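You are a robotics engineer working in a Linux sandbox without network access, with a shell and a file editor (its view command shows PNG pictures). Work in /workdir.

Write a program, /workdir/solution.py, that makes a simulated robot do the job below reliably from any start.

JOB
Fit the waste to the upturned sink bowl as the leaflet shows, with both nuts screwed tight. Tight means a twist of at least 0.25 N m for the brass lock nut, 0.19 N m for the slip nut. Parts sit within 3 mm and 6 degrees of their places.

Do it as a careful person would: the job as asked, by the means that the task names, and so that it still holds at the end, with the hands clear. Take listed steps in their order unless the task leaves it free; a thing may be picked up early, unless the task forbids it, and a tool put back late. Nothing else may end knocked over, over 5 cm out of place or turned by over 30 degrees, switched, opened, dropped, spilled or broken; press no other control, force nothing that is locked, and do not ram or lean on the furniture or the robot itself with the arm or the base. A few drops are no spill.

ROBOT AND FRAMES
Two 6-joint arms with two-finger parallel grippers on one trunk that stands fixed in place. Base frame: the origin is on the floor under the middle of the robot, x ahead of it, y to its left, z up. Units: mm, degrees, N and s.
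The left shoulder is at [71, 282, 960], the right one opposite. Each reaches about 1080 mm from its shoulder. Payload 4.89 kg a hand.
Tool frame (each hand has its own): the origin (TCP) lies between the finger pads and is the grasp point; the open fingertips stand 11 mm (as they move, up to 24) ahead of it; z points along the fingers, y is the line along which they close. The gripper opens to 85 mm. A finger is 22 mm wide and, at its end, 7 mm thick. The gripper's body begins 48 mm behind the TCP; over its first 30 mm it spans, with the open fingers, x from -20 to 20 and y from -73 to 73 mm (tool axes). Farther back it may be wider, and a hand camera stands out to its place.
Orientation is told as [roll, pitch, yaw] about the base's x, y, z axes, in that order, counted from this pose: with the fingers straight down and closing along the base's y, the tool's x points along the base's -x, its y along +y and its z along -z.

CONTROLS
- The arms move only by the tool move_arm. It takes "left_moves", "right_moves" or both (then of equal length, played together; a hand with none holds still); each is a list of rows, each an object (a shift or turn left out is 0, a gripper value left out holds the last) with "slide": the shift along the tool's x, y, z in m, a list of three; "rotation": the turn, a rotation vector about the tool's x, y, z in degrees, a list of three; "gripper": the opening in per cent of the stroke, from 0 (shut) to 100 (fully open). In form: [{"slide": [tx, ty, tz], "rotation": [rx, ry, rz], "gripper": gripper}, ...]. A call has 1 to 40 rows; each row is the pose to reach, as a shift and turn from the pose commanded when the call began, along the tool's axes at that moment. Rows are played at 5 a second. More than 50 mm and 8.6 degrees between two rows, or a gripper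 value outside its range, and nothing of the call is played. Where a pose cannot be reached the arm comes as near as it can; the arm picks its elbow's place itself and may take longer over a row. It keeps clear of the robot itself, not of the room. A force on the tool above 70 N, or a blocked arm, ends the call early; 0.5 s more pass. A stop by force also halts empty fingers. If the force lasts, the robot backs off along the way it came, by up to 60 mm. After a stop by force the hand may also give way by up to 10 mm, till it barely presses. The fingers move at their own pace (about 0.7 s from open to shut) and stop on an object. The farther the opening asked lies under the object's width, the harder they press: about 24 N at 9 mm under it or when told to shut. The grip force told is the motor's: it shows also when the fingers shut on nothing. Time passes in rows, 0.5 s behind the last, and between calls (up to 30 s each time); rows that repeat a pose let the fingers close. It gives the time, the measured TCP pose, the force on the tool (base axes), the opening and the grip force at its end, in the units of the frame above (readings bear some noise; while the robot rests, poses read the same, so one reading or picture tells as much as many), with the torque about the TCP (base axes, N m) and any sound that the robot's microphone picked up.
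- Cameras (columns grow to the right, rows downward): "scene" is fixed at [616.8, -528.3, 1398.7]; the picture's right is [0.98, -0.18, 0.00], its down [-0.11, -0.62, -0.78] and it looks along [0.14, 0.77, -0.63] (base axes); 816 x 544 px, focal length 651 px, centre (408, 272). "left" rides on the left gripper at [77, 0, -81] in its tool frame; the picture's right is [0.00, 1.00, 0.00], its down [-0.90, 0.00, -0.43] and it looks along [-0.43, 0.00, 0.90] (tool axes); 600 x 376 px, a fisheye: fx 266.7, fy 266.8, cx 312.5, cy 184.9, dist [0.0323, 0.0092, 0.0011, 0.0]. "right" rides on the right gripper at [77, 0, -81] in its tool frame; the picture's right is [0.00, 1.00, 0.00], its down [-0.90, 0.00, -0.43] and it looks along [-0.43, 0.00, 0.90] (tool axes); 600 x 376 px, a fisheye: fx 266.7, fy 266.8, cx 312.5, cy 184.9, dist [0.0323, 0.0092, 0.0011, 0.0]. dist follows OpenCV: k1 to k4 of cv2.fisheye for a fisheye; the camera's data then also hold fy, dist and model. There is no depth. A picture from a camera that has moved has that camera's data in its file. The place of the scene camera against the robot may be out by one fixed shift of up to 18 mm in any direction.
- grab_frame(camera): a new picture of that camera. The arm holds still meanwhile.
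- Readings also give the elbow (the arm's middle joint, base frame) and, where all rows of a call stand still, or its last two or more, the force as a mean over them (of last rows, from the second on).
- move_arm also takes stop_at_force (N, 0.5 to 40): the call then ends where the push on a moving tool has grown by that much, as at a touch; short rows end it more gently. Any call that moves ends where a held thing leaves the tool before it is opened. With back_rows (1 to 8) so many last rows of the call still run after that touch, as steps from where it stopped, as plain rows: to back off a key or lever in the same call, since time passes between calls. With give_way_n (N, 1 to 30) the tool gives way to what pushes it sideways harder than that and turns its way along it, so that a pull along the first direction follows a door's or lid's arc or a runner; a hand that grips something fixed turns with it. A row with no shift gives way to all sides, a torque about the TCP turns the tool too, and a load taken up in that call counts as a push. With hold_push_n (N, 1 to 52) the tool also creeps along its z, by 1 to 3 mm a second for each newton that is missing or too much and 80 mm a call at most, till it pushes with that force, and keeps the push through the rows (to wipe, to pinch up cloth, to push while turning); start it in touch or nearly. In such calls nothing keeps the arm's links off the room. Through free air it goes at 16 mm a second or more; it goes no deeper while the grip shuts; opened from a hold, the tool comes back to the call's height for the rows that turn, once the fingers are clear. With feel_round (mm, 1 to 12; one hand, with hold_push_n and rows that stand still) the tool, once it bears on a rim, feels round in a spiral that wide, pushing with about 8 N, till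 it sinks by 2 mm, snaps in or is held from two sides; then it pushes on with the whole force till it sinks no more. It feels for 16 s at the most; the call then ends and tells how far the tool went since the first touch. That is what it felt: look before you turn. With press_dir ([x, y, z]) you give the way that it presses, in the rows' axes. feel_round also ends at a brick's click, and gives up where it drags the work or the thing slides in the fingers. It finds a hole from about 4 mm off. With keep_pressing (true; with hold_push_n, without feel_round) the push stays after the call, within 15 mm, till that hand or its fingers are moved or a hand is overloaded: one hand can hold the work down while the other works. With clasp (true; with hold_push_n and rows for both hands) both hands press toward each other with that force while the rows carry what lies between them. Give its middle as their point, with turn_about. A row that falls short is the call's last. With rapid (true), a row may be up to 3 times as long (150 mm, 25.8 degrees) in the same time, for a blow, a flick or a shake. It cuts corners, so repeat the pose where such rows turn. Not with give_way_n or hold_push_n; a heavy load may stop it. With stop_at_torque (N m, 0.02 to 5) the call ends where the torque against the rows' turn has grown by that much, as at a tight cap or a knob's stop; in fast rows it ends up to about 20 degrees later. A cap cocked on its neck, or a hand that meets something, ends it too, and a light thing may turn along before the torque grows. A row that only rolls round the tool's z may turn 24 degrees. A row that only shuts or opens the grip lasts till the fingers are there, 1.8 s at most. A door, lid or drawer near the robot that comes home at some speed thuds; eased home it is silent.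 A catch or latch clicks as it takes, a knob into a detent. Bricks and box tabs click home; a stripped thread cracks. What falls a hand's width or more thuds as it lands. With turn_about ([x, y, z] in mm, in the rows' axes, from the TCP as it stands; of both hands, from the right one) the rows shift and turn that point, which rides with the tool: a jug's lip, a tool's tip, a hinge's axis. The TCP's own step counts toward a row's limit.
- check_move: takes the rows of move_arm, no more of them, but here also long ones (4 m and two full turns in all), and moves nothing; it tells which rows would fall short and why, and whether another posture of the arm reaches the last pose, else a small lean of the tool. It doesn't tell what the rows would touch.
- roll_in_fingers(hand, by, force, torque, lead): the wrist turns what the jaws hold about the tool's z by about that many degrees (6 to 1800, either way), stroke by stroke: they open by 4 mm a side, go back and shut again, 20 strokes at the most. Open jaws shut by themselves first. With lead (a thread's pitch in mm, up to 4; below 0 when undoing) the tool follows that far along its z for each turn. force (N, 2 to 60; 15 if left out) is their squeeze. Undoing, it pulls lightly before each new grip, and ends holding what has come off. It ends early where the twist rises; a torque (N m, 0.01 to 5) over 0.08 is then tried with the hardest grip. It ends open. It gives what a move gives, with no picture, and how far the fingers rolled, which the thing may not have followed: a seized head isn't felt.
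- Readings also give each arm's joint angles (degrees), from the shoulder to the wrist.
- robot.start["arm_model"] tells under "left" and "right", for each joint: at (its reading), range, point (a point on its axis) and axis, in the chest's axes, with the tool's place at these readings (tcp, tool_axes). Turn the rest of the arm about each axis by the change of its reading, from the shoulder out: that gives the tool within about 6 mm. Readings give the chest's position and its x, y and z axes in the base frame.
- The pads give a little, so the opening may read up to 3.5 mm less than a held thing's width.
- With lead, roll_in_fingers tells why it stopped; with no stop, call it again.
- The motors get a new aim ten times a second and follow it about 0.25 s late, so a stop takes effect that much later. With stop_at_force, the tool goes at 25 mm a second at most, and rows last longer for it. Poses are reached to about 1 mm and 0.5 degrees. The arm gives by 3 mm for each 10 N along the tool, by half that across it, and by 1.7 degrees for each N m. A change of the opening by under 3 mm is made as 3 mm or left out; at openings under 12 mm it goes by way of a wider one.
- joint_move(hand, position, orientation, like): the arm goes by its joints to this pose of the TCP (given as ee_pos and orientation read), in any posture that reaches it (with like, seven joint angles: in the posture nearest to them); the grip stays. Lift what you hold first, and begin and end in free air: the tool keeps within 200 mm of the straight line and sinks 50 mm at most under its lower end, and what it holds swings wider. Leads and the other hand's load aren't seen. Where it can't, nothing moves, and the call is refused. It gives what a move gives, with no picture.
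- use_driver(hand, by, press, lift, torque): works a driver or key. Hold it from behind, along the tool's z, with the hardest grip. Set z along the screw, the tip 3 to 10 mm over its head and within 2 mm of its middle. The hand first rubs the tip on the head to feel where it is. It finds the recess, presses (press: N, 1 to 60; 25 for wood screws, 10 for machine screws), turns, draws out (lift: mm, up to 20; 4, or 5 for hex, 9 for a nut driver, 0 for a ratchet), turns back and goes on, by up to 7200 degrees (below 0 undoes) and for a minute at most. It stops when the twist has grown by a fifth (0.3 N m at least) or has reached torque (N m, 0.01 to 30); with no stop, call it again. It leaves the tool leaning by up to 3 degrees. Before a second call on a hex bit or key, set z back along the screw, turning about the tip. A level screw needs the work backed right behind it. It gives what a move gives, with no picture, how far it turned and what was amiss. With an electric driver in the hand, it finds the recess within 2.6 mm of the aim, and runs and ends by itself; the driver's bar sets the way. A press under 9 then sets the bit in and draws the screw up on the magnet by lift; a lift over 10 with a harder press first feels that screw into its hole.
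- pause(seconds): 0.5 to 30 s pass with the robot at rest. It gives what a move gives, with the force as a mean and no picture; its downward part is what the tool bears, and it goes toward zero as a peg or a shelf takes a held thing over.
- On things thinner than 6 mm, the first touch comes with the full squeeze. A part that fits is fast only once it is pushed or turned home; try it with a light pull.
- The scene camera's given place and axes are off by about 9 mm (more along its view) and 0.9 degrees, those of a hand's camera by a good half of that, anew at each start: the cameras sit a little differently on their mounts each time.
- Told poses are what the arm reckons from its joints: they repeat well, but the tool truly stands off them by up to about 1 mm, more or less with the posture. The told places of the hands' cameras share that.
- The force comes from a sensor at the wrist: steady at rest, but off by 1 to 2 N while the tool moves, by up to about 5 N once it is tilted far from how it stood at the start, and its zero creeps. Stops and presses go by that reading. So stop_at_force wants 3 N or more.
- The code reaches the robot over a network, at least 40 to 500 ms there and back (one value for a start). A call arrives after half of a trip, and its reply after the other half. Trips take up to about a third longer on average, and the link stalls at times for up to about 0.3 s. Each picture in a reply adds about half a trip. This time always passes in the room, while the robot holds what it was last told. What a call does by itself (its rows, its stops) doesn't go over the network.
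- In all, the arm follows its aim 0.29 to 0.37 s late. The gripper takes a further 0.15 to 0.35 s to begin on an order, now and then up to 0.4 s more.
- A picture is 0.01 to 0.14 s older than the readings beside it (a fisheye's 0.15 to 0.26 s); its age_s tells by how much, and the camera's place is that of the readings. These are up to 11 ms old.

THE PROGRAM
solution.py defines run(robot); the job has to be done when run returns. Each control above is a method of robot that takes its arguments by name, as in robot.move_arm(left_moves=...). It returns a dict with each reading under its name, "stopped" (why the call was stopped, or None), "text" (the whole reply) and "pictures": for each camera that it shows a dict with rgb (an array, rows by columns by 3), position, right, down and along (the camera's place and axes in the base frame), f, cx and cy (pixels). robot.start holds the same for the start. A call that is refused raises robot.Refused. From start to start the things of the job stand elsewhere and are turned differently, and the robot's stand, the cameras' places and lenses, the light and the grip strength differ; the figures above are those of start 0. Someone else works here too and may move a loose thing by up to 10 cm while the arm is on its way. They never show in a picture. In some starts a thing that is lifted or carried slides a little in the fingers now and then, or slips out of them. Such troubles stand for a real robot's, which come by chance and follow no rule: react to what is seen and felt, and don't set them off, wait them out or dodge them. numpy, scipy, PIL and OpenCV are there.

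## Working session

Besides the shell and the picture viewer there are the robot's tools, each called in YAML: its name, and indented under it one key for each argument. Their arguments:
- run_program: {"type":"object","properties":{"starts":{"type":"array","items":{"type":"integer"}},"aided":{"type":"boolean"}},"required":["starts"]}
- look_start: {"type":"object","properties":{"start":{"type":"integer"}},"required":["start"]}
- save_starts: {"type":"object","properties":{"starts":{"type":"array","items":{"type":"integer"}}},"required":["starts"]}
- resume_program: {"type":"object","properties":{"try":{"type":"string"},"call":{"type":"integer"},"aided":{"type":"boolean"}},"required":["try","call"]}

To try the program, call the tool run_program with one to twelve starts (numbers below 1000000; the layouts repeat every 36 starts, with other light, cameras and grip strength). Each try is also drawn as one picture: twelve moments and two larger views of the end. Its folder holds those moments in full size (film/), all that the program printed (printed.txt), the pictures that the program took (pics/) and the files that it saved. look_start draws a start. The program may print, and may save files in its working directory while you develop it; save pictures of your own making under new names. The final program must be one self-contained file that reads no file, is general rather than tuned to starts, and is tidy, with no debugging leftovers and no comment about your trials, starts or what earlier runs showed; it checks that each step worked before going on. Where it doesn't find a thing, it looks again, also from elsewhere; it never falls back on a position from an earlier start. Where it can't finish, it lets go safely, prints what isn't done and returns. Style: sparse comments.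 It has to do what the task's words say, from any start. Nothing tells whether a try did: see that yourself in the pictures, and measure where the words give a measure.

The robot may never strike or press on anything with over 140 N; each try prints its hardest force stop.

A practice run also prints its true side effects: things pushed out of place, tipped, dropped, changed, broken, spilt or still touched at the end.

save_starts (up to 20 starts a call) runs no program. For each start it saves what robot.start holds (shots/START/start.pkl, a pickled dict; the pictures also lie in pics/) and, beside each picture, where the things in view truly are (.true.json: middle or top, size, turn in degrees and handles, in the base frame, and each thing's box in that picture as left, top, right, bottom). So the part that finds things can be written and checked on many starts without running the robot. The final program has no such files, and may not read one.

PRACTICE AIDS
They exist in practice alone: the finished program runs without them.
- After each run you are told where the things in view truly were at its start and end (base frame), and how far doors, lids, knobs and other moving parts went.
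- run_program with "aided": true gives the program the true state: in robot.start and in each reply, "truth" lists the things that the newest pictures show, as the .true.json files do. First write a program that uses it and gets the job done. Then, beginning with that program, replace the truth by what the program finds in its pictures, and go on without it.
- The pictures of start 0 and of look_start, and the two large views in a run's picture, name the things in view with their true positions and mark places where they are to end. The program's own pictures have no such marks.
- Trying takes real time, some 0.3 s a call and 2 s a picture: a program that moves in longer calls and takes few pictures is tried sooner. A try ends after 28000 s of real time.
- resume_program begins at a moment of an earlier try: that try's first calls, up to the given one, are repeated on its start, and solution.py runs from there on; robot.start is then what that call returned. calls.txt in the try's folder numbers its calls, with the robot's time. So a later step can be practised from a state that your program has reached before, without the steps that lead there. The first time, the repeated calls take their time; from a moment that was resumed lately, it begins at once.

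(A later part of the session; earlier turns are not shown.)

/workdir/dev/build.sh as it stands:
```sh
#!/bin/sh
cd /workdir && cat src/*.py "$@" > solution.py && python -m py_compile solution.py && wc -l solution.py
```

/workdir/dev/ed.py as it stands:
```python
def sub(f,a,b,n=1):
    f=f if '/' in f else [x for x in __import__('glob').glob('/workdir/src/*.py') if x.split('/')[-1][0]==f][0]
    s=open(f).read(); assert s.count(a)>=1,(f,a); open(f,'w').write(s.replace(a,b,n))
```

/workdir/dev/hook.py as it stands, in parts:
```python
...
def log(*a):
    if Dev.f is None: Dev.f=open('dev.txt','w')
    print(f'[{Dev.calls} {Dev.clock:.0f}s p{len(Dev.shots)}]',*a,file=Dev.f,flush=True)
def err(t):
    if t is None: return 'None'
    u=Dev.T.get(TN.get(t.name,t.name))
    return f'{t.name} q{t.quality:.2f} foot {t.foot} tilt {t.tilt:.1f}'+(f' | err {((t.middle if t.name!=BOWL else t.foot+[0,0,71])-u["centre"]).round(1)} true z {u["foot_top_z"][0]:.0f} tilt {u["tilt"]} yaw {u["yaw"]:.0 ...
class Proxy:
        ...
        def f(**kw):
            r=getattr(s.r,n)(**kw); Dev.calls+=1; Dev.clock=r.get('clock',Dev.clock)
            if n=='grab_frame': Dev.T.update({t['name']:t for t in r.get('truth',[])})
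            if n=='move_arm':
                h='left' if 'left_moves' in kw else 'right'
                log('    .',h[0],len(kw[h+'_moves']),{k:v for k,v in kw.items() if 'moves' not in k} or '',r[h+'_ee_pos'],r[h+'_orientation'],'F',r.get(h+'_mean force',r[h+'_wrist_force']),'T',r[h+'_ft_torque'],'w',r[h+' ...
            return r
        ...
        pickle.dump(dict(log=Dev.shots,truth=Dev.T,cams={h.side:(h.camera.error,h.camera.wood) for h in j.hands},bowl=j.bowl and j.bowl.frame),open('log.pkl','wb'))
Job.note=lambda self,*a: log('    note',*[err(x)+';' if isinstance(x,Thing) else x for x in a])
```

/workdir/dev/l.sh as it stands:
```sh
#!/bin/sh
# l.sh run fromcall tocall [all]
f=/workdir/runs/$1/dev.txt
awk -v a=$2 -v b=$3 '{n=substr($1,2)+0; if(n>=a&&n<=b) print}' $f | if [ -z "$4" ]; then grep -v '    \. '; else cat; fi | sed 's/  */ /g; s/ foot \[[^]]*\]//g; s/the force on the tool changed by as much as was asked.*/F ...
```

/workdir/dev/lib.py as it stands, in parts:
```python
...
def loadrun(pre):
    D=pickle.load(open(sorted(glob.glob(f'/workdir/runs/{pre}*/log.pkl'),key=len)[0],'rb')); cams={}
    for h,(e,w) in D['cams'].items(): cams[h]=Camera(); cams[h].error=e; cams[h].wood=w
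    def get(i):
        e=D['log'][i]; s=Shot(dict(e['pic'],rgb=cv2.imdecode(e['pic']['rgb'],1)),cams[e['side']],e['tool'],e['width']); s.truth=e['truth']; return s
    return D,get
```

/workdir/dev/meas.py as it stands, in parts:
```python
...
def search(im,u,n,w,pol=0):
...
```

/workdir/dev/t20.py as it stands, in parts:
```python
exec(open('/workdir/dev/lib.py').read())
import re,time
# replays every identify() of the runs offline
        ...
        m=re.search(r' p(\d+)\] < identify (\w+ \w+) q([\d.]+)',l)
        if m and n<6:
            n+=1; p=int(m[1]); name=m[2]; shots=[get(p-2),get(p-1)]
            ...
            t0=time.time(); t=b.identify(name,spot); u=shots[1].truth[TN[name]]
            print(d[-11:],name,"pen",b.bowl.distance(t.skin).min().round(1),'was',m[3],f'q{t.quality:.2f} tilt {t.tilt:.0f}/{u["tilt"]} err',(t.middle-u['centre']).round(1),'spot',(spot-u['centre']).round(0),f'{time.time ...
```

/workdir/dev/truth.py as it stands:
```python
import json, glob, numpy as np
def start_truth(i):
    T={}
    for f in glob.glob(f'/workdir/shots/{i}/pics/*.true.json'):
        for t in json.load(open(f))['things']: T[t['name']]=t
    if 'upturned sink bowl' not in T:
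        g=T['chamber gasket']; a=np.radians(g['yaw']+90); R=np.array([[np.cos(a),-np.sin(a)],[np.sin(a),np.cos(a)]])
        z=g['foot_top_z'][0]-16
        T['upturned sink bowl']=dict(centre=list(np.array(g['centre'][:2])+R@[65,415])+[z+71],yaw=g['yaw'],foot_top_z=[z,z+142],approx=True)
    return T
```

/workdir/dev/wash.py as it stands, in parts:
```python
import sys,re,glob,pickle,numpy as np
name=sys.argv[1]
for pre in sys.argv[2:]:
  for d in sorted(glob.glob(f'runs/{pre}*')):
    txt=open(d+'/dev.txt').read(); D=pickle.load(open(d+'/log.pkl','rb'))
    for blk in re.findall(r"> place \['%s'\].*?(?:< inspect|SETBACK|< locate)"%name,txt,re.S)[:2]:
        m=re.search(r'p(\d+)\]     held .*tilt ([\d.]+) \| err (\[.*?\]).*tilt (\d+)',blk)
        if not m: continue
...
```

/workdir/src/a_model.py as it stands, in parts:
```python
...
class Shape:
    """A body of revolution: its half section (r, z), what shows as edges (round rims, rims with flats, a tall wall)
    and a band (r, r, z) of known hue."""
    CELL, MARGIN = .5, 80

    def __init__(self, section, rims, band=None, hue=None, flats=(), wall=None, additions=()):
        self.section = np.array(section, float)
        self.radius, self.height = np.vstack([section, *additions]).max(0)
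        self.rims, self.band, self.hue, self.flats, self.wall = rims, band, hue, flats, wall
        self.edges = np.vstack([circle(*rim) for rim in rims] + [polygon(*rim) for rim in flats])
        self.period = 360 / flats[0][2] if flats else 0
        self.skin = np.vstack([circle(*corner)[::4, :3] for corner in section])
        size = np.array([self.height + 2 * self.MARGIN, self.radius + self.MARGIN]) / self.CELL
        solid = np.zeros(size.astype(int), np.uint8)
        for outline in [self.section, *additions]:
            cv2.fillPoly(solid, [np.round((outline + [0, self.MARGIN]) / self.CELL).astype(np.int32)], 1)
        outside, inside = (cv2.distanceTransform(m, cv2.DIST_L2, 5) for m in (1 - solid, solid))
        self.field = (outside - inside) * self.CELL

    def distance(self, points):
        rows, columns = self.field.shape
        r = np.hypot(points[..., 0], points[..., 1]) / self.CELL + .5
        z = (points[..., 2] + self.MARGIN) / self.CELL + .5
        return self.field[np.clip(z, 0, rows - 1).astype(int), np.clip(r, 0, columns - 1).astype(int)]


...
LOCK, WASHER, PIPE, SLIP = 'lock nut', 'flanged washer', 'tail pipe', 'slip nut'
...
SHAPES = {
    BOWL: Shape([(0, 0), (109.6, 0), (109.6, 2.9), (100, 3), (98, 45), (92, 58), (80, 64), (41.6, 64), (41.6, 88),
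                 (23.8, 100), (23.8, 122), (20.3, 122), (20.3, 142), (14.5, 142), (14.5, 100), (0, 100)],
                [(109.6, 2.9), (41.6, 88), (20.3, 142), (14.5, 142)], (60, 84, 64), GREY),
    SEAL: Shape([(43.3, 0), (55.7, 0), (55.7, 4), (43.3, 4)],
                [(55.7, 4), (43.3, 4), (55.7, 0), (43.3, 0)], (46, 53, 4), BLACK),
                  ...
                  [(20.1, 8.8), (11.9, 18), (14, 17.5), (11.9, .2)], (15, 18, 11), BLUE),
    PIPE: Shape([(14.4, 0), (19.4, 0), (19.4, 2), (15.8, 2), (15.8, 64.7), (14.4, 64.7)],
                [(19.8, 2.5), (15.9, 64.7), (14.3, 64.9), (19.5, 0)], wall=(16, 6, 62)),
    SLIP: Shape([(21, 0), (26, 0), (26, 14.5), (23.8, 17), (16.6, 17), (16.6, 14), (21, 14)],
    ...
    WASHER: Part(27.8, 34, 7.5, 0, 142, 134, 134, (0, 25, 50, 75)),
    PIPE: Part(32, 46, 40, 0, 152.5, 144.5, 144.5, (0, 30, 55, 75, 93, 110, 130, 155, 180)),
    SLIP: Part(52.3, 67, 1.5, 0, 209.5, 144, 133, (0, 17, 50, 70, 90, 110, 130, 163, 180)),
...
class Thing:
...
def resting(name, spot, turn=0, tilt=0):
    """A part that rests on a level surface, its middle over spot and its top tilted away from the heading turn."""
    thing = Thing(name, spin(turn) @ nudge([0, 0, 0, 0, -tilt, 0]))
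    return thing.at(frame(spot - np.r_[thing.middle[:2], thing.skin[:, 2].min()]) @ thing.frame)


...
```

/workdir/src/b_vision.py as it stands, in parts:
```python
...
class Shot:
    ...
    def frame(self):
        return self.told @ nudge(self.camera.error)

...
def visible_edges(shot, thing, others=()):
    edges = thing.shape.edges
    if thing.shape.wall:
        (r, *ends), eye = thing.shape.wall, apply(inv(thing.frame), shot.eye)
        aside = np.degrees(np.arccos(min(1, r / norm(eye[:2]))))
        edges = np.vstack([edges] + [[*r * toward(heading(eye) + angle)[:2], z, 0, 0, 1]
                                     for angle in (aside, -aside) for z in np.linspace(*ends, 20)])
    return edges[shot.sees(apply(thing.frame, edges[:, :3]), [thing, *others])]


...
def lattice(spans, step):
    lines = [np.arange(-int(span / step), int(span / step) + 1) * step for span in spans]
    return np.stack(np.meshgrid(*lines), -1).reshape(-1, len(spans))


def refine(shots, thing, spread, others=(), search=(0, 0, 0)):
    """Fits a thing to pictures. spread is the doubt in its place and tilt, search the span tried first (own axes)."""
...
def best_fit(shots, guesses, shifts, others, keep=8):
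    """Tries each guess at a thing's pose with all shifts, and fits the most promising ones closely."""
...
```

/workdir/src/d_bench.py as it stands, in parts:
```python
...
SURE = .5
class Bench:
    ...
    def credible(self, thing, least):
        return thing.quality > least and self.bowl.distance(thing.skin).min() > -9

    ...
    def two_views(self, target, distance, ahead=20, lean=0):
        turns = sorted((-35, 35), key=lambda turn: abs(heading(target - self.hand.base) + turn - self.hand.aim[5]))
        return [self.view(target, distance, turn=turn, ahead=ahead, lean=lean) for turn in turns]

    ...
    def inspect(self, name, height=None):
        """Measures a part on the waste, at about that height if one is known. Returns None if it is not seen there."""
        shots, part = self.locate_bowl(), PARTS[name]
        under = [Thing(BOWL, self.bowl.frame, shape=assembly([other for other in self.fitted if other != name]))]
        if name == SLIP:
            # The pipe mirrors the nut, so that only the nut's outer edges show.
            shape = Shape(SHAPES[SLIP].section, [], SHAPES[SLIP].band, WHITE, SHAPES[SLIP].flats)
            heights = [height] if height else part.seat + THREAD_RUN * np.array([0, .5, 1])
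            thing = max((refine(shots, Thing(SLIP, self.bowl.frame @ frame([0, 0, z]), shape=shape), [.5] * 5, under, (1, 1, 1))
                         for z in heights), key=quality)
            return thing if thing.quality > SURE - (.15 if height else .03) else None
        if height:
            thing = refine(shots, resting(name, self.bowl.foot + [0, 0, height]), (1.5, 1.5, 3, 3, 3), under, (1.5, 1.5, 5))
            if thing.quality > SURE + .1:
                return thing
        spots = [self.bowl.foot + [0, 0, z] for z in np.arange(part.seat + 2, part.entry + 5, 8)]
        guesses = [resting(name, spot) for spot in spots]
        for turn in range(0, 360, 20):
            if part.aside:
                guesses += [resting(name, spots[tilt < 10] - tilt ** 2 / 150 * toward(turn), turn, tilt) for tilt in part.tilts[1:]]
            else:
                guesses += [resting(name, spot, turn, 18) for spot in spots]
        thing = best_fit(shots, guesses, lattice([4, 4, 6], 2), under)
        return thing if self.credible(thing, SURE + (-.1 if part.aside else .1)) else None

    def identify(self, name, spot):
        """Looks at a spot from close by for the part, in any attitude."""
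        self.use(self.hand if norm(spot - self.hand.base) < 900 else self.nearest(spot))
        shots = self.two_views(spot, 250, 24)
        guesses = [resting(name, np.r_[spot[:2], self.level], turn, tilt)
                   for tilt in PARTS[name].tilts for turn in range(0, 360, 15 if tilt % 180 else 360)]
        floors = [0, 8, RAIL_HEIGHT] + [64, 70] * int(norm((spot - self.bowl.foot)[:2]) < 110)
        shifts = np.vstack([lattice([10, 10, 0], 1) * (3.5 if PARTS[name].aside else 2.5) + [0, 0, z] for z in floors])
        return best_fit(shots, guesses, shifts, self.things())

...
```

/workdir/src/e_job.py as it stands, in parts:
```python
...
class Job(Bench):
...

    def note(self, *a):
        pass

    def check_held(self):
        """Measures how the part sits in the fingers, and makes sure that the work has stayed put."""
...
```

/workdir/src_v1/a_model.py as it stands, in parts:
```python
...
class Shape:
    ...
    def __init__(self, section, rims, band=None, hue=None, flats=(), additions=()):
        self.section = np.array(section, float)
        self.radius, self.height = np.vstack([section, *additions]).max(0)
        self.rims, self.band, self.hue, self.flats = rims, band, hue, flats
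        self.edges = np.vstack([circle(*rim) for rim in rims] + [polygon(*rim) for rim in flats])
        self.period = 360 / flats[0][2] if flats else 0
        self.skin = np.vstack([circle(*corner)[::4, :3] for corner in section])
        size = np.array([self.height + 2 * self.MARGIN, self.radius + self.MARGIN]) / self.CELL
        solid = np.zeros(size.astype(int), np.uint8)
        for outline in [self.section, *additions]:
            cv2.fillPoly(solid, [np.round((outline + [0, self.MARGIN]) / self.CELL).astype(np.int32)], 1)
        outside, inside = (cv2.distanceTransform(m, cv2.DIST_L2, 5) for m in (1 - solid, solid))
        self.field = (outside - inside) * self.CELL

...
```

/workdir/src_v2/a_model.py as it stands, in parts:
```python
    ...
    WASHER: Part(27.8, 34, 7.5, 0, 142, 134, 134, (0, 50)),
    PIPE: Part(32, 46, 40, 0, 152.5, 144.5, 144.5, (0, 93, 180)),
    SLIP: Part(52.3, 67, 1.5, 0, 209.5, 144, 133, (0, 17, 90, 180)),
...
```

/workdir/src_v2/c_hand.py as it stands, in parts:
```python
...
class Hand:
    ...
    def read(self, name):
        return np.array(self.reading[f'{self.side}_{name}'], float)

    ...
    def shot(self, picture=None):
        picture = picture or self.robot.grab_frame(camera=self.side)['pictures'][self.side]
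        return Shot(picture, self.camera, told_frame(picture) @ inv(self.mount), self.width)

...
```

View /tmp/m.png

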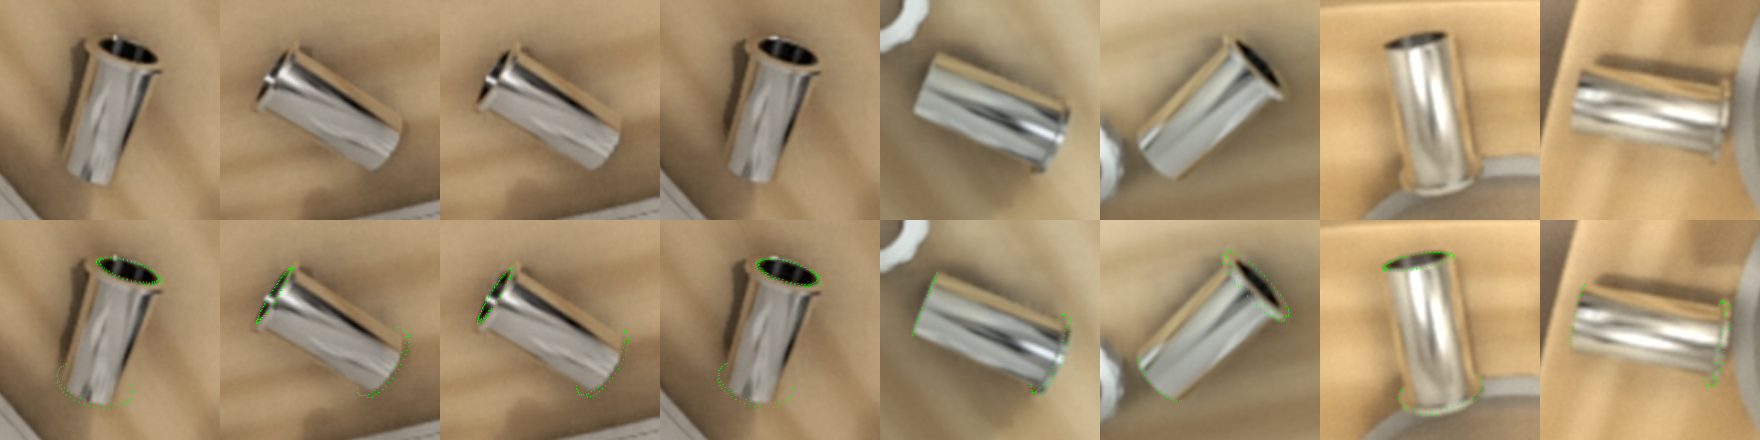

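```bash
cd /workdir && cat > dev/t21.py <<'E'
exec(open('/workdir/dev/lib.py').read())
import re
sec=[(14.4, 0), (19.4, 0), (19.4, 2), (15.8, 2), (15.8, 64.7), (14.4, 64.7)]
thin=[(14.8, 0.3), (19.2, 0.3), (19.2, 2), (15.2, 2), (15.2, 64.4), (14.8, 64.4)]
R=[(19.8, 2.5), (15.9, 64.7), (14.3, 64.9), (19.5, 0)]
V={'old':Shape(sec,R,wall=(16,6,62)),'nowall':Shape(sec,R),'rim':Shape(sec,R+[(14.3,0)]),'rim+thin':Shape(thin,R+[(14.3,0)]),'rim+wall':Shape(thin,R+[(14.3,0)],wall=(16,6,62))}
lying=[]; up=[]
for run,ps in (('029_start17',(116,117)),('029_start17',(142,143)),('027_start9',(107,108)),('027_start8',(101,102)),('027_start12',(86,87))):
    D,get=loadrun(run); lying.append(([get(p) for p in ps],D['bowl'][2,3]))
for run in '029_start18 029_start22 029_start23 029_start25 025_start11 025_start45 025_start48 025_start51'.split():
    D,get=loadrun(run)
    for l in open(f'/workdir/runs/{run}/dev.txt'):
        m=re.search(r' p(\d+)\] +(note|< inspect|< identify) tail pipe',l)
        if m:
            s=get(int(m[1])-1)
            if s.truth[PIPE]['tilt']<2: up.append(s)
for k,sh in V.items():
    SHAPES[PIPE]=sh; out=[]
    for shots,z in lying:
        u=shots[0].truth[PIPE]
        fits=[refine(shots,resting(PIPE,np.r_[u['centre'][:2],z],t,93),(1,1,1,3,3)) for t in range(0,360,10)]
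        i=int(np.argmax([f.quality for f in fits])); out.append(f'{i*10}:{fits[i].quality:.2f}/{max(fits[(i+18+j)%36].quality for j in (-1,0,1)):.2f}')
    F=[(refine([s],Thing(PIPE,frame(np.array(s.truth[PIPE]['centre'])-[0,0,32.5])),(3,3,.5,0,0),search=(3,3,0)),s) for s in up]
    q=np.array([f.quality for f,s in F]); e=np.array([norm((f.middle-s.truth[PIPE]['centre'])[:2]) for f,s in F])
    print(k,out,'upright',len(q),np.sort(q)[:3],q.mean().round(2),'err',e.mean().round(2),e.max().round(2))
E
python dev/t21.py
```

```text
old ['40:0.47/0.42', '40:0.55/0.44', '130:0.54/0.41', '10:0.65/0.29', '70:0.63/0.46'] upright 72 [0.66 0.66 0.67] 0.82 err 0.72 1.61
nowall ['40:0.47/0.42', '40:0.55/0.44', '130:0.54/0.41', '10:0.65/0.29', '70:0.63/0.46'] upright 72 [0.66 0.66 0.67] 0.82 err 0.72 1.61
rim ['220:0.48/0.47', '220:0.59/0.55', '130:0.63/0.42', '10:0.65/0.25', '70:0.64/0.44'] upright 72 [0.66 0.66 0.67] 0.82 err 0.72 1.61
rim+thin ['220:0.50/0.39', '220:0.56/0.51', '130:0.65/0.36', '10:0.57/0.26', '70:0.68/0.45'] upright 72 [0.64 0.65 0.66] 0.8 err 0.74 1.6
rim+wall ['220:0.48/0.44', '220:0.57/0.54', '130:0.66/0.54', '10:0.62/0.35', '70:0.71/0.53'] upright 72 [0.64 0.65 0.69] 0.79 err 0.74 1.63
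```

```bash
cd /workdir && python - <<'E'
exec(open('/workdir/dev/ed.py').read())
sub('a','''    PIPE: Shape([(14.4, 0), (19.4, 0), (19.4, 2), (15.8, 2), (15.8, 64.7), (14.4, 64.7)],
                [(19.8, 2.5), (15.9, 64.7), (14.3, 64.9), (19.5, 0)], wall=(16, 6, 62)),''','''    PIPE: Shape([(14.8, .3), (19.2, .3), (19.2, 2), (15.6, 2), (15.6, 64.7), (14.8, 64.7)],
                [(19.8, 2.5), (15.9, 64.7), (14.3, 64.9), (19.5, 0), (14.3, 0)]),''')
sub('a','''what shows as edges (round rims, rims with flats, a tall wall)
    and a band''','''what shows as edges (round rims, rims with flats)
    and a band''')
sub('a',', flats=(), wall=None,',', flats=(),')
sub('a','self.flats, self.wall = rims, band, hue, flats, wall','self.flats = rims, band, hue, flats')
s=open('src/b_vision.py').read(); i=s.index('    if thing.shape.wall:'); j=s.index('    return edges[shot.sees'); open('src/b_vision.py','w').write(s[:i]+s[j:])
sub('dev/t20.py',"if m and n<6:","if m and n<int(os.environ.get('N',6)) and os.environ.get('P',m[2])==m[2]:")
sub('dev/t20.py',"import re,time","import re,time,os")
E
N=10 P='tail pipe' python dev/t20.py 029_start17 029_start26 027_start9 027_start8 029_start22 | cut -c1-120
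```

```text
029_start17 tail pipe pen 79.2 was 0.48 q0.55 tilt 93/93 err [ 0.  -0.8  1.8] spot [12. -3. -5.] 3s
029_start17 tail pipe pen -7.0 was 0.29 q0.36 tilt 153/93 err [-76.5 171.2  90.2] spot [-51. 151.  60.] 1s
029_start17 tail pipe pen 79.5 was 0.45 q0.48 tilt 57/93 err [ 14.8 -17.2  14.5] spot [12. -3. -5.] 3s
029_start17 tail pipe pen 1.0 was 0.36 q0.36 tilt 31/93 err [-67.9 276.   86.2] spot [-44. 250.  60.] 1s
029_start17 tail pipe pen 79.5 was 0.49 q0.50 tilt 91/93 err [-246.3  -67.1    0.8] spot [-241.  -33.   15.] 3s
029_start17 tail pipe pen 78.1 was 0.47 q0.59 tilt 93/93 err [-0.2  0.2  0.9] spot [ 5. -9. -5.] 3s
029_start17 tail pipe pen -0.5 was 0.33 q0.33 tilt 28/93 err [-67.1 277.2  85. ] spot [-44. 250.  60.] 1s
029_start17 tail pipe pen 80.9 was 0.48 q0.48 tilt 105/93 err [ 17.9 -16.7  16.3] spot [12. -2. -5.] 3s
029_start17 tail pipe pen -14.4 was 0.26 q0.24 tilt 155/93 err [-37.3 166.4  78.5] spot [-43. 152.  60.] 2s
029_start17 tail pipe pen 79.5 was 0.48 q0.53 tilt 91/93 err [-246.3  -66.8   -0.6] spot [-240.  -34.   15.] 3s
029_start26 tail pipe pen 41.4 was 0.59 q0.76 tilt 73/93 err [17.2 -4.4 22. ] spot [ 8.  2. -4.] 3s
029_start26 tail pipe pen 28.5 was 0.78 q0.74 tilt 95/93 err [ 0.1  0.2 -0.3] spot [-0. -4. -5.] 3s
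/027_start9 tail pipe pen 73.4 was 0.55 q0.59 tilt 71/93 err [20.6  5.6 10.9] spot [ 3. -6. -4.] 3s
/027_start8 tail pipe pen 44.7 was 0.65 q0.51 tilt 88/93 err [ -7.5 -24.6  25.1] spot [ 3. -2. -5.] 3s
029_start22 tail pipe pen 79.5 was 0.81 q0.82 tilt 0/0 err [-0.8  0.8  0.1] spot [-1.  2. -1.] 3s
029_start22 tail pipe pen 79.5 was 0.79 q0.80 tilt 0/0 err [-0.4  1.  -0.6] spot [-0.  1. -0.] 3s
029_start22 tail pipe pen 26.5 was 0.77 q0.78 tilt 0/0 err [-1.3  0.3 -0.4] spot [-2. -0. -0.] 3s
```

```bash
cd /workdir && sed -i 's|"pen",b.bowl.distance(t.skin).min().round(1),|[(len(visible_edges(s,t)),round(float(likeness(s,t) or 0),2)) for s in shots],"low",round(t.skin[:,2].min()-b.level),|' dev/t20.py; N=3 P='tail pipe' python dev/t20.py 029_start17 029_start26 027_start9 027_start8 | cut -c1-140
```

```text
029_start17 tail pipe [(152, 0.52), (147, 0.58)] low 1 was 0.48 q0.55 tilt 93/93 err [ 0.  -0.8  1.8] spot [12. -3. -5.] 3s
029_start17 tail pipe [(146, 0.29), (149, 0.37)] low 71 was 0.29 q0.36 tilt 153/93 err [-76.5 171.2  90.2] spot [-51. 151.  60.] 1s
029_start17 tail pipe [(143, 0.59), (155, 0.38)] low -2 was 0.45 q0.48 tilt 57/93 err [ 14.8 -17.2  14.5] spot [12. -3. -5.] 3s
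029_start26 tail pipe [(111, 0.72), (152, 0.8)] low 11 was 0.59 q0.76 tilt 73/93 err [17.2 -4.4 22. ] spot [ 8.  2. -4.] 2s
029_start26 tail pipe [(156, 0.77), (142, 0.7)] low -1 was 0.78 q0.74 tilt 95/93 err [ 0.1  0.2 -0.3] spot [-0. -4. -5.] 2s
/027_start9 tail pipe [(156, 0.66), (87, 0.46)] low -1 was 0.55 q0.59 tilt 71/93 err [20.6  5.6 10.9] spot [ 3. -6. -4.] 2s
/027_start8 tail pipe [(157, 0.65), (151, 0.37)] low 21 was 0.65 q0.51 tilt 88/93 err [ -7.5 -24.6  25.1] spot [ 3. -2. -5.] 3s
```

```bash
cd /workdir && python - <<'E'
exec(open('/workdir/dev/ed.py').read())
sub('a','(0, 30, 55, 75, 93, 110, 130, 155, 180)','(0, 93, 180)')
sub('d','''        shots = self.two_views(spot, 250, 24)
''','''        shots, step = self.two_views(spot, 250, 24), 5 if name == PIPE else 15
''')
sub('d','range(0, 360, 15 if tilt % 180 else 360)','range(0, 360, step if tilt % 180 else 360)')
E
N=8 P='tail pipe' python dev/t20.py 029_start17 029_start26 027_start9 027_start8 027_start12 | cut -c1-140;  W=170 dev/l.sh 029_start22 54 57 all; W=170 dev/l.sh 029_start22 74 76 all;  W=170 dev/l.sh 029_start22 93 95 all; W=170 dev/l.sh 029_start22 104 116 all | grep -v ident
```

```text
029_start17 tail pipe [(151, 0.53), (148, 0.57)] low 1 was 0.48 q0.55 tilt 93/93 err [ 0.1 -0.8  1.7] spot [12. -3. -5.] 1s
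029_start17 tail pipe [(153, 0.09), (149, 0.23)] low 65 was 0.29 q0.16 tilt 176/93 err [-66.5 143.3  81.8] spot [-51. 151.  60.] 1s
029_start17 tail pipe [(148, 0.6), (151, 0.54)] low 1 was 0.45 q0.57 tilt 93/93 err [-0.1 -0.3  1.3] spot [12. -3. -5.] 1s
029_start17 tail pipe [(169, 0.17), (170, 0.15)] low 0 was 0.36 q0.00 tilt 0/93 err [-49.1 242.8  15.3] spot [-44. 250.  60.] 1s
029_start17 tail pipe [(99, 0.36), (156, 0.56)] low -6 was 0.49 q0.48 tilt 99/93 err [-246.   -65.3   -1.9] spot [-241.  -33.   15.] 1s
029_start17 tail pipe [(148, 0.66), (152, 0.53)] low 0 was 0.47 q0.59 tilt 93/93 err [-0.2  0.2  0.9] spot [ 5. -9. -5.] 1s
029_start17 tail pipe [(169, 0.23), (168, 0.14)] low 0 was 0.33 q0.00 tilt 0/93 err [-46.4 242.5  15.3] spot [-44. 250.  60.] 1s
029_start17 tail pipe [(152, 0.52), (147, 0.59)] low 1 was 0.48 q0.56 tilt 93/93 err [-0.1 -0.8  2.1] spot [12. -2. -5.] 1s
029_start26 tail pipe [(155, 0.55), (154, 0.45)] low 12 was 0.59 q0.50 tilt 99/93 err [23.5 -1.  15.7] spot [ 8.  2. -4.] 1s
029_start26 tail pipe [(156, 0.77), (142, 0.7)] low -1 was 0.78 q0.74 tilt 95/93 err [ 0.1  0.2 -0.3] spot [-0. -4. -5.] 1s
/027_start9 tail pipe [(142, 0.71), (152, 0.67)] low -1 was 0.55 q0.69 tilt 92/93 err [ 0.3 -0.6  1.1] spot [ 3. -6. -4.] 1s
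/027_start8 tail pipe [(156, 0.76), (86, 0.44)] low -1 was 0.65 q0.65 tilt 94/93 err [-0.1 -0.3  0.4] spot [ 3. -2. -5.] 1s
027_start12 tail pipe [(156, 0.75), (150, 0.68)] low -1 was 0.74 q0.72 tilt 95/93 err [-0.9 -0.9 -0.4] spot [  5. -13.  -5.] 1s
027_start12 tail pipe [(157, 0.74), (153, 0.66)] low 0 was 0.75 q0.70 tilt 94/93 err [-1.3 -0.9  0.1] spot [  5. -14.  -5.] 1s
027_start12 tail pipe [(156, 0.71), (151, 0.7)] low -1 was 0.72 q0.70 tilt 94/93 err [-1.2 -1.  -0.3] spot [  5. -12.  -7.] 1s
027_start12 tail pipe [(157, 0.71), (151, 0.68)] low 0 was 0.72 q0.70 tilt 94/93 err [-0.9 -0.9 -0.3] spot [  4. -12.  -7.] 1s
027_start12 tail pipe [(157, 0.7), (152, 0.71)] low -1 was 0.72 q0.71 tilt 94/93 err [-1.  -1.1 -0.5] spot [  4. -12.  -7.] 1s
[54 152s p24] note rubber seal q0.76 tilt 25.0 | err [-0.2 -0.6 -1.2] true z 730 tilt 24 yaw -131;
[55 156s p24] . r 15 {'stop_at_force': 4} [753.1, -4.5, 775.9] [-23.4, -3.9, -14.9] F [-0.5, -0.5, 0.3] T [0.04, -0.06, 0.03] w 27.6 g 0.1 stopped in row 13 (right hand):
[56 156s p25] note rubber seal q0.80 tilt 25.0 | err [-0.2 -0.5 -1.5] true z 730 tilt 24 yaw -131;
[57 158s p25] . r 3 [753.1, -4.4, 775.9] [-23.4, -3.9, -14.9] F [-0.64, -0.49, 0.52] T [0.01, -0.04, 0.03] w 27.6 g 0.0 
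[57 158s p25] < pick False
[74 202s p32] . r 15 {'stop_at_force': 4} [761.0, -7.1, 776.0] [20.9, 7.9, 156.1] F [-0.2, -0.5, 1.4] T [0.08, 0.05, 0.0] w 27.9 g 0.0 stopped in row 13 (right hand): FST
[75 202s p33] note rubber seal q0.85 tilt 24.4 | err [-0.7 -0.3 -1.2] true z 730 tilt 24 yaw -131;
[76 204s p33] . r 3 [761.0, -7.0, 776.0] [21.0, 7.9, 156.1] F [-0.06, -0.67, 1.42] T [0.08, 0.0, 0.0] w 27.9 g 0.1 
[76 204s p33] < pick False
[93 252s p40] . r 15 {'stop_at_force': 4} [776.1, -17.3, 775.1] [-15.5, -9.4, -43.8] F [-1.3, -0.5, 1.7] T [0.02, -0.06, 0.03] w 27.2 g 0.0 stopped in row 14 (right hand)
[94 252s p41] note rubber seal q0.87 tilt 24.2 | err [-0.4 -0.9 -0.9] true z 730 tilt 24 yaw -131;
[95 254s p41] . r 3 [776.1, -17.3, 775.2] [-15.5, -9.4, -43.8] F [-0.52, 0.0, 0.52] T [0.01, -0.07, 0.01] w 27.6 g 0.1 
[95 254s p41] < pick False
[104 274s p44] . r 13 [716.1, -49.8, 902.3] [0.0, -0.2, -6.4] F [0.48, 0.72, 0.45] T [-0.07, 0.07, 0.01] w 85.2 g 0.0 
[106 278s p45] . r 13 [730.6, -74.4, 902.1] [0.0, -0.1, 63.5] F [-0.11, 0.44, 0.71] T [-0.1, 0.04, -0.01] w 85.2 g 0.0 
[107 278s p46] < find rubber seal q0.83 tilt 24.9 | err [-0.3 -0.4 -1.5] true z 730 tilt 24 yaw -131 11s
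[107 278s p46] < choose_grasp right pose [717. -7. 766. -23. 6. 25.] lean 3 stop None 0.3s
[107 278s p46] > pick ['rubber seal']
[108 290s p46] . r 12 [716.9, -7.4, 876.9] [-23.7, 5.5, 25.3] F [-0.28, -0.13, 0.56] T [0.12, -0.06, 0.05] w 85.2 g 0.0 
[109 290s p47] note rubber seal q0.88 tilt 24.9 | err [-0.1 -0.5 -1.5] true z 730 tilt 24 yaw -131;
[110 293s p47] . r 3 [716.9, -7.3, 877.1] [-23.7, 5.5, 25.3] F [-0.68, -0.38, 0.93] T [0.1, -0.05, 0.03] w 28.3 g 0.0 
[111 295s p47] . r 5 [716.9, -7.6, 829.1] [-23.4, 5.2, 25.3] F [0.11, -0.03, 0.71] T [0.03, 0.06, -0.02] w 28.3 g 0.0 
[112 295s p48] note rubber seal q0.86 tilt 24.7 | err [-0.3 -0.3 -1.4] true z 730 tilt 24 yaw -131;
[113 300s p48] . r 15 {'stop_at_force': 4} [716.7, -7.9, 770.9] [-23.4, 5.2, 25.3] F [0.3, -0.6, 0.8] T [-0.02, 0.04, -0.01] w 28.3 g 0.1 stopped in row 14 (right hand): 
[114 300s p49] note rubber seal q0.83 tilt 24.7 | err [-0.3 -0.1 -1.3] true z 730 tilt 24 yaw -131;
[115 302s p49] . r 3 [716.7, -7.8, 771.0] [-23.5, 5.2, 25.3] F [0.21, -0.01, 0.36] T [-0.01, 0.04, -0.01] w 8.8 g 0.0 
[116 304s p49] . r 3 [716.7, -7.8, 771.0] [-23.5, 5.2, 25.3] F [0.24, 0.11, 0.34] T [0.0, 0.04, -0.01] w 27.9 g 0.1 
[116 304s p49] < pick False
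```

```bash
cd /workdir && python - <<'E'
import re
exec(open('/workdir/dev/ed.py').read())
sub('d','''            return thing if thing.quality > SURE - (.15 if height else .03) else None
        if height:
            thing = refine(shots, resting(name, self.bowl.foot + [0, 0, height]), (1.5, 1.5, 3, 3, 3), under, (1.5, 1.5, 5))
            if thing.quality > SURE + .1:
                return thing
''','''            return thing if thing.quality > SURE - (.25 if height else .03) else None
        fits = []
        if height:
            fits = [refine(shots, resting(name, self.bowl.foot + [0, 0, height]), (1.5, 1.5, 3, 3, 3), under, (1.5, 1.5, 5))]
            if fits[0].quality > SURE + .1:
                return fits[0]
''')
sub('d','''        thing = best_fit(shots, guesses, lattice([4, 4, 6], 2), under)
        return thing if self.credible(thing, SURE + (-.1 if part.aside else .1)) else None''','''        thing = max(fits + [best_fit(shots, guesses, lattice([4, 4, 6], 2), under)], key=quality)
        return thing if self.credible(thing, SURE + (-.1 if part.aside or height else .1)) else None''')
s=open('src/e_job.py').read()
s=s.replace('''    def note(self, *a):
        pass

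''','')
s=re.sub(r' *self\.note\(.*\n','',s)
open('src/e_job.py','w').write(s)
h=open('dev/hook.py').read()
h=h[:h.index('Job.note=')]+'''import sys
_refine=refine
def refine(shots,thing,spread,others=(),search=(0,0,0)):
    r=_refine(shots,thing,spread,others,search)
    if sys._getframe(1).f_code.co_name=='pick' and any(search) or sys._getframe(1).f_code.co_name=='check_held': log('    note',err(r))
    return r
'''
open('dev/hook.py','w').write(h)
E
grep -n note src/*.py; dev/build.sh dev/hook.py; rm -rf src_v3; cp -r src src_v3
```

```text
1397 solution.py
```

run_program:
  starts: [106,107,108,109,110,111,112,113]

```text
start 106: the program ran to its end; ended at 818 s after 328 calls; force stops 0; side effects: none; picture: runs/030_start106/film.png
truly, at the start (base frame, mm): rubber seal middle [777.0, 325.0, 750.0], turned -85.0 degrees; fibre ring middle [920.0, 337.0, 749.0], turned -85.0 degrees; pressure cup middle [948.0, -158.0, 753.0], turned -92.0 degrees; flanged washer middle [732.0, -77.0, 741.0], turned -147.0 degrees; tail pipe middle [818.0, -68.0, 764.0], turned -156.0 degrees; brass lock nut middle [834.0, -156.0, 737.0], turned -79.0 degrees; slip nut middle [736.0, -174.0, 740.0], turned -75.0 degrees; chamber gasket middle [802.0, -330.0, 750.0], turned -90.0 degrees; ring board middle [849.0, 331.0, 740.0], turned -85.0 degrees; gasket board middle [877.0, -330.0, 740.0], turned -90.0 degrees; upturned sink bowl middle [864.0, 85.0, 803.0], turned -90.0 degrees; knurled hub nut middle [743.0, -566.0, 743.0], turned -90.0 degrees
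truly, at the end (base frame, mm): rubber seal middle [865.0, 85.0, 798.0], turned -111.0 degrees; fibre ring middle [865.0, 86.0, 801.0], turned -112.0 degrees; pressure cup middle [866.0, 86.0, 823.0], turned -86.0 degrees; tail pipe middle [864.0, 86.0, 909.0], turned 44.0 degrees; brass lock nut middle [865.0, 86.0, 850.0], turned -93.0 degrees; slip nut middle [865.0, 86.0, 874.0], turned 19.0 degrees

start 107: the program ran to its end; ended at 816 s after 335 calls; force stops 0; side effects: none; picture: runs/030_start107/film.png
truly, at the start (base frame, mm): rubber seal middle [703.0, 386.0, 767.0], turned -94.0 degrees; fibre ring middle [846.0, 376.0, 766.0], turned -94.0 degrees; pressure cup middle [907.0, -38.0, 770.0], turned -96.0 degrees; flanged washer middle [798.0, -10.0, 758.0], turned -99.0 degrees; tail pipe middle [671.0, 85.0, 781.0], turned 135.0 degrees; brass lock nut middle [715.0, -28.0, 754.0], turned -80.0 degrees; slip nut middle [738.0, -122.0, 757.0], turned -142.0 degrees; chamber gasket middle [799.0, -242.0, 767.0], turned -83.0 degrees; ring board middle [774.0, 381.0, 757.0], turned -94.0 degrees; upturned sink bowl middle [812.0, 178.0, 820.0], turned -83.0 degrees; gasket board middle [874.0, -233.0, 757.0], turned -83.0 degrees
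truly, at the end (base frame, mm): rubber seal middle [814.0, 177.0, 815.0], turned -114.0 degrees; fibre ring middle [814.0, 177.0, 818.0], turned -114.0 degrees; pressure cup middle [814.0, 178.0, 840.0], turned -85.0 degrees; tail pipe middle [813.0, 177.0, 926.0], turned 147.0 degrees; brass lock nut middle [814.0, 178.0, 867.0], turned -76.0 degrees; slip nut middle [814.0, 178.0, 891.0], turned -105.0 degrees

start 108: the program ran to its end; ended at 813 s after 339 calls; force stops 0; side effects: none; picture: runs/030_start108/film.png
truly, at the start (base frame, mm): rubber seal middle [629.0, 435.0, 759.0], turned -78.0 degrees; fibre ring middle [770.0, 464.0, 758.0], turned -78.0 degrees; pressure cup middle [898.0, 39.0, 763.0], turned -79.0 degrees; flanged washer middle [608.0, 256.0, 751.0], turned -42.0 degrees; tail pipe middle [907.0, -83.0, 774.0], turned 157.0 degrees; brass lock nut middle [745.0, 3.0, 746.0], turned -153.0 degrees; slip nut middle [746.0, -108.0, 750.0], turned -163.0 degrees; upturned sink bowl middle [782.0, 210.0, 812.0], turned -77.0 degrees; chamber gasket middle [809.0, -209.0, 759.0], turned -77.0 degrees; ring board middle [700.0, 449.0, 749.0], turned -78.0 degrees; gasket board middle [883.0, -193.0, 749.0], turned -77.0 degrees; knurled hub nut middle [803.0, -452.0, 752.0], turned -77.0 degrees; splash guard middle [961.0, -175.0, 768.0], turned -77.0 degrees; steel turntable middle [897.0, -430.0, 751.0], turned -77.0 degrees
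truly, at the end (base frame, mm): rubber seal middle [783.0, 209.0, 807.0], turned -95.0 degrees; fibre ring middle [783.0, 208.0, 810.0], turned -95.0 degrees; pressure cup middle [783.0, 208.0, 833.0], turned -77.0 degrees; tail pipe middle [783.0, 208.0, 918.0], turned 172.0 degrees; brass lock nut middle [783.0, 209.0, 859.0], turned 165.0 degrees; slip nut middle [783.0, 209.0, 883.0], turned -133.0 degrees

start 109: the program ran to its end; ended at 930 s after 343 calls; force stops 0; side effects: none; picture: runs/030_start109/film.png
truly, at the start (base frame, mm): rubber seal middle [406.0, 104.0, 750.0], turned -42.0 degrees; fibre ring middle [502.0, 212.0, 749.0], turned -42.0 degrees; pressure cup middle [867.0, -11.0, 754.0], turned -36.0 degrees; flanged washer middle [854.0, -163.0, 742.0], turned 87.0 degrees; tail pipe middle [813.0, -95.0, 765.0], turned 35.0 degrees; brass lock nut middle [761.0, -156.0, 737.0], turned -19.0 degrees; slip nut middle [569.0, -77.0, 741.0], turned 0.0 degrees; ring board middle [454.0, 158.0, 740.0], turned -42.0 degrees; sink waste leaflet middle [767.0, 284.0, 865.0], turned -31.0 degrees; upturned sink bowl middle [647.0, 69.0, 803.0], turned -31.0 degrees
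truly, at the end (base frame, mm): rubber seal middle [647.0, 69.0, 798.0], turned -62.0 degrees; fibre ring middle [647.0, 70.0, 801.0], turned -115.0 degrees; pressure cup middle [646.0, 70.0, 824.0], turned -27.0 degrees; flanged washer middle [647.0, 70.0, 876.0], turned 130.0 degrees; tail pipe middle [647.0, 70.0, 909.0], turned 54.0 degrees; brass lock nut middle [647.0, 70.0, 850.0], turned -19.0 degrees; slip nut middle [647.0, 70.0, 874.0], turned 13.0 degrees
Trying again: the part slipped out of the fingers.

start 110: the program ran to its end; ended at 826 s after 332 calls; force stops 0; side effects: none; picture: runs/030_start110/film.png
truly, at the start (base frame, mm): rubber seal middle [418.0, 99.0, 766.0], turned -40.0 degrees; fibre ring middle [510.0, 209.0, 765.0], turned -40.0 degrees; pressure cup middle [854.0, -15.0, 769.0], turned -25.0 degrees; flanged washer middle [641.0, -138.0, 757.0], turned 125.0 degrees; tail pipe middle [781.0, -98.0, 780.0], turned 139.0 degrees; brass lock nut middle [724.0, -177.0, 753.0], turned 89.0 degrees; slip nut middle [839.0, -147.0, 756.0], turned -49.0 degrees; sink waste leaflet middle [791.0, 258.0, 881.0], turned -37.0 degrees; upturned sink bowl middle [640.0, 60.0, 819.0], turned -37.0 degrees; ring board middle [464.0, 154.0, 756.0], turned -40.0 degrees
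truly, at the end (base frame, mm): rubber seal middle [641.0, 60.0, 814.0], turned -60.0 degrees; fibre ring middle [641.0, 61.0, 817.0], turned -112.0 degrees; pressure cup middle [641.0, 61.0, 839.0], turned -10.0 degrees; flanged washer middle [641.0, 60.0, 891.0], turned 133.0 degrees; tail pipe middle [641.0, 60.0, 925.0], turned 158.0 degrees; brass lock nut middle [640.0, 60.0, 866.0], turned 103.0 degrees; slip nut middle [640.0, 60.0, 890.0], turned -16.0 degrees; ring board middle [464.0, 154.0, 756.0], turned -40.0 degrees

start 111: the program ran to its end; ended at 876 s after 374 calls; force stops 0; side effects: none; picture: runs/030_start111/film.png
truly, at the start (base frame, mm): rubber seal middle [807.0, 145.0, 753.0], turned -94.0 degrees; fibre ring middle [951.0, 134.0, 752.0], turned -94.0 degrees; pressure cup middle [931.0, -310.0, 756.0], turned -102.0 degrees; flanged washer middle [835.0, -237.0, 744.0], turned -55.0 degrees; tail pipe middle [814.0, -336.0, 767.0], turned -107.0 degrees; brass lock nut middle [753.0, -212.0, 740.0], turned -98.0 degrees; slip nut middle [727.0, -333.0, 743.0], turned -88.0 degrees; ring board middle [879.0, 140.0, 743.0], turned -94.0 degrees; upturned sink bowl middle [887.0, -55.0, 806.0], turned -96.0 degrees; chamber gasket middle [782.0, -462.0, 753.0], turned -96.0 degrees
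truly, at the end (base frame, mm): rubber seal middle [888.0, -55.0, 801.0], turned -93.0 degrees; fibre ring middle [887.0, -55.0, 804.0], turned -79.0 degrees; pressure cup middle [888.0, -55.0, 826.0], turned -80.0 degrees; flanged washer middle [887.0, -54.0, 878.0], turned -39.0 degrees; tail pipe middle [888.0, -55.0, 912.0], turned -97.0 degrees; brass lock nut middle [887.0, -55.0, 853.0], turned -90.0 degrees; slip nut middle [887.0, -55.0, 877.0], turned -59.0 degrees

start 112: the program ran to its end; ended at 903 s after 324 calls; force stops 1, the hardest at 70 N; side effects: none; picture: runs/030_start112/film.png
truly, at the start (base frame, mm): rubber seal middle [809.0, 45.0, 757.0], turned -95.0 degrees; fibre ring middle [952.0, 33.0, 756.0], turned -95.0 degrees; pressure cup middle [863.0, -423.0, 760.0], turned -89.0 degrees; flanged washer middle [935.0, -326.0, 748.0], turned 103.0 degrees; tail pipe middle [702.0, -239.0, 771.0], turned -70.0 degrees; brass lock nut middle [721.0, -324.0, 744.0], turned -99.0 degrees; slip nut middle [740.0, -430.0, 747.0], turned -80.0 degrees; chamber gasket middle [755.0, -555.0, 757.0], turned -98.0 degrees
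truly, at the end (base frame, mm): rubber seal middle [878.0, -151.0, 805.0], turned -81.0 degrees; fibre ring middle [877.0, -150.0, 808.0], turned -128.0 degrees; pressure cup middle [877.0, -150.0, 830.0], turned -77.0 degrees; flanged washer middle [877.0, -150.0, 882.0], turned 104.0 degrees; tail pipe middle [877.0, -150.0, 916.0], turned -64.0 degrees; brass lock nut middle [877.0, -150.0, 857.0], turned -166.0 degrees; slip nut middle [877.0, -150.0, 881.0], turned -119.0 degrees

start 113: the program ran to its end; ended at 850 s after 336 calls; force stops 0; side effects: none; picture: runs/030_start113/film.png
truly, at the start (base frame, mm): rubber seal middle [755.0, 215.0, 766.0], turned -104.0 degrees; fibre ring middle [895.0, 181.0, 765.0], turned -104.0 degrees; pressure cup middle [861.0, -231.0, 770.0], turned -97.0 degrees; flanged washer middle [616.0, -107.0, 758.0], turned -46.0 degrees; tail pipe middle [828.0, -325.0, 781.0], turned -16.0 degrees; brass lock nut middle [648.0, -237.0, 753.0], turned 97.0 degrees; slip nut middle [752.0, -229.0, 757.0], turned -8.0 degrees; chamber gasket middle [698.0, -412.0, 766.0], turned -97.0 degrees; upturned sink bowl middle [813.0, -8.0, 819.0], turned -97.0 degrees; gasket board middle [772.0, -421.0, 756.0], turned -97.0 degrees; splash guard middle [852.0, -431.0, 775.0], turned -97.0 degrees; ring board middle [825.0, 198.0, 756.0], turned -104.0 degrees
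truly, at the end (base frame, mm): rubber seal middle [815.0, -6.0, 814.0], turned -113.0 degrees; fibre ring middle [814.0, -7.0, 817.0], turned -114.0 degrees; pressure cup middle [814.0, -6.0, 840.0], turned -80.0 degrees; flanged washer middle [814.0, -7.0, 892.0], turned -47.0 degrees; tail pipe middle [814.0, -7.0, 925.0], turned 14.0 degrees; brass lock nut middle [814.0, -7.0, 866.0], turned 89.0 degrees; slip nut middle [814.0, -7.0, 890.0], turned 0.0 degrees
```

```bash
cd /workdir; python dev/sum.py 030; grep -n '' runs/030_start112/calls.txt | grep -iE '70|force on' | head -3 | cut -c1-300; python - <<'E'
import re
L=open('/workdir/runs/030_start112/dev.txt').read().split('\n')
for i,l in enumerate(L):
    m=re.search(r' F \[([^\]]*)\]',l)
    if m and (max(abs(float(x)) for x in m[1].split(','))>16 or ('stopped' in l and 'grew' not in l)): print(l[:260])
E
```

```text
106 [35, 167, 39, 61, 230, 59, 39, 188] miss1 press1 held7 find1 tight2 [0.53, 0.36]  1042 cpu 51 MB 317
107 [35, 212, 39, 45, 189, 69, 40, 187] miss1 press4 held7 find1 tight2 [0.47, 0.34]  1012 cpu 53 MB 322
108 [36, 165, 39, 44, 187, 38, 105, 199] press1 held7 find1 tight2 [0.44, 0.36]  985 cpu 50 MB 361
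109 [38, 189, 61, 66, 205, 51, 49, 271] slip1 press1 held7 find1 tight2 [0.46, 0.34]  1080 cpu 50 MB 329
110 [34, 176, 56, 102, 186, 42, 42, 188] miss1 press1 held7 find1 tight2 [0.44, 0.34]  994 cpu 52 MB 312
111 [36, 188, 61, 78, 171, 38, 58, 246] miss1 press2 held7 find2 tight2 [0.43, 0.33]  1056 cpu 57 MB 324
112 [40, 217, 72, 51, 211, 58, 49, 204] press2 held8 tight2 [0.5, 0.34]  1086 cpu 47 MB 287
113 [36, 178, 65, 47, 226, 43, 64, 191] miss1 press1 held7 find2 tight2 [0.43, 0.31]  1016 cpu 54 MB 324
54:54 170.8 s move_arm
70:70 232.1 s move_arm
122:122 370.9 s move_arm
[68 222s p18]     . r 13 {'stop_at_force': 22} [884.9, -96.6, 831.8] [0.0, -0.4, -96.9] F [-3.53, -1.94, 16.93] T [-0.01, 0.12, 0.0] w 0.0 g 28.5   
[74 246s p18]     . r 13 {'stop_at_force': 22} [825.1, -169.6, 831.3] [0.1, -0.2, 18.3] F [-6.15, -2.28, 16.17] T [0.17, -0.03, 0.03] w 0.0 g 28.8   
[120 366s p32]     . r 13 {'stop_at_force': 3.5} [878.0, -152.2, 870.3] [-0.1, 0.2, 18.4] F [-0.3, -0.8, 0.8] T [0.15, 0.04, 0.0] w 54.0 g 22.3 stopped in row 12 (right hand): the force on the tool changed by as much as was asked; the  
[140 412s p38]     . r 17 {'stop_at_force': 3.5} [878.5, -151.9, 883.2] [0.0, -0.3, 18.0] F [-1.0, -1.81, 2.41] T [0.16, -0.04, 0.02] w 56.0 g 18.8 stopped in row 17 (right hand): the force on the tool changed by as much as was asked; the  
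[145 422s p39]     . r 3 {'stop_at_force': 3.5} [877.4, -151.4, 879.6] [0.0, -0.3, 18.0] F [-0.63, -0.29, 0.77] T [-0.03, 0.07, 0.02] w 56.0 g 18.7 stopped in row 3 (right hand): the force on the tool changed by as much as was asked; the   
[220 621s p47]     . r 10 {'stop_at_force': 3.5} [879.3, -149.7, 913.4] [-0.4, 0.0, 18.1] F [-1.6, -1.0, 1.8] T [0.15, -0.15, 0.01] w 27.2 g 18.5 stopped in row 6 (right hand): the force on the tool changed by as much as was asked; the   
[221 636s p47]     . r 2 {'hold_push_n': 10, 'feel_round': 3.5, 'press_dir': [0.0005915104143643814, 0.0012202486289711989, 0.9999990805539339]} [877.9, -150.0, 907.1] [0.0, 0.2, 18.9] F [-1.53, -1.43, 8.93] T [0.1, -0.01, -0.01] w 26.8 g 18.5 stopped in row 2
[222 638s p47]     . r 6 {'stop_at_force': 12} [878.2, -150.0, 907.1] [0.0, -0.3, 18.7] F [-8.81, -2.13, 13.82] T [0.12, -0.12, 0.0] w 26.8 g 18.3 stopped in row 6 (right hand): the force on the tool changed by as much as was asked; the   
```

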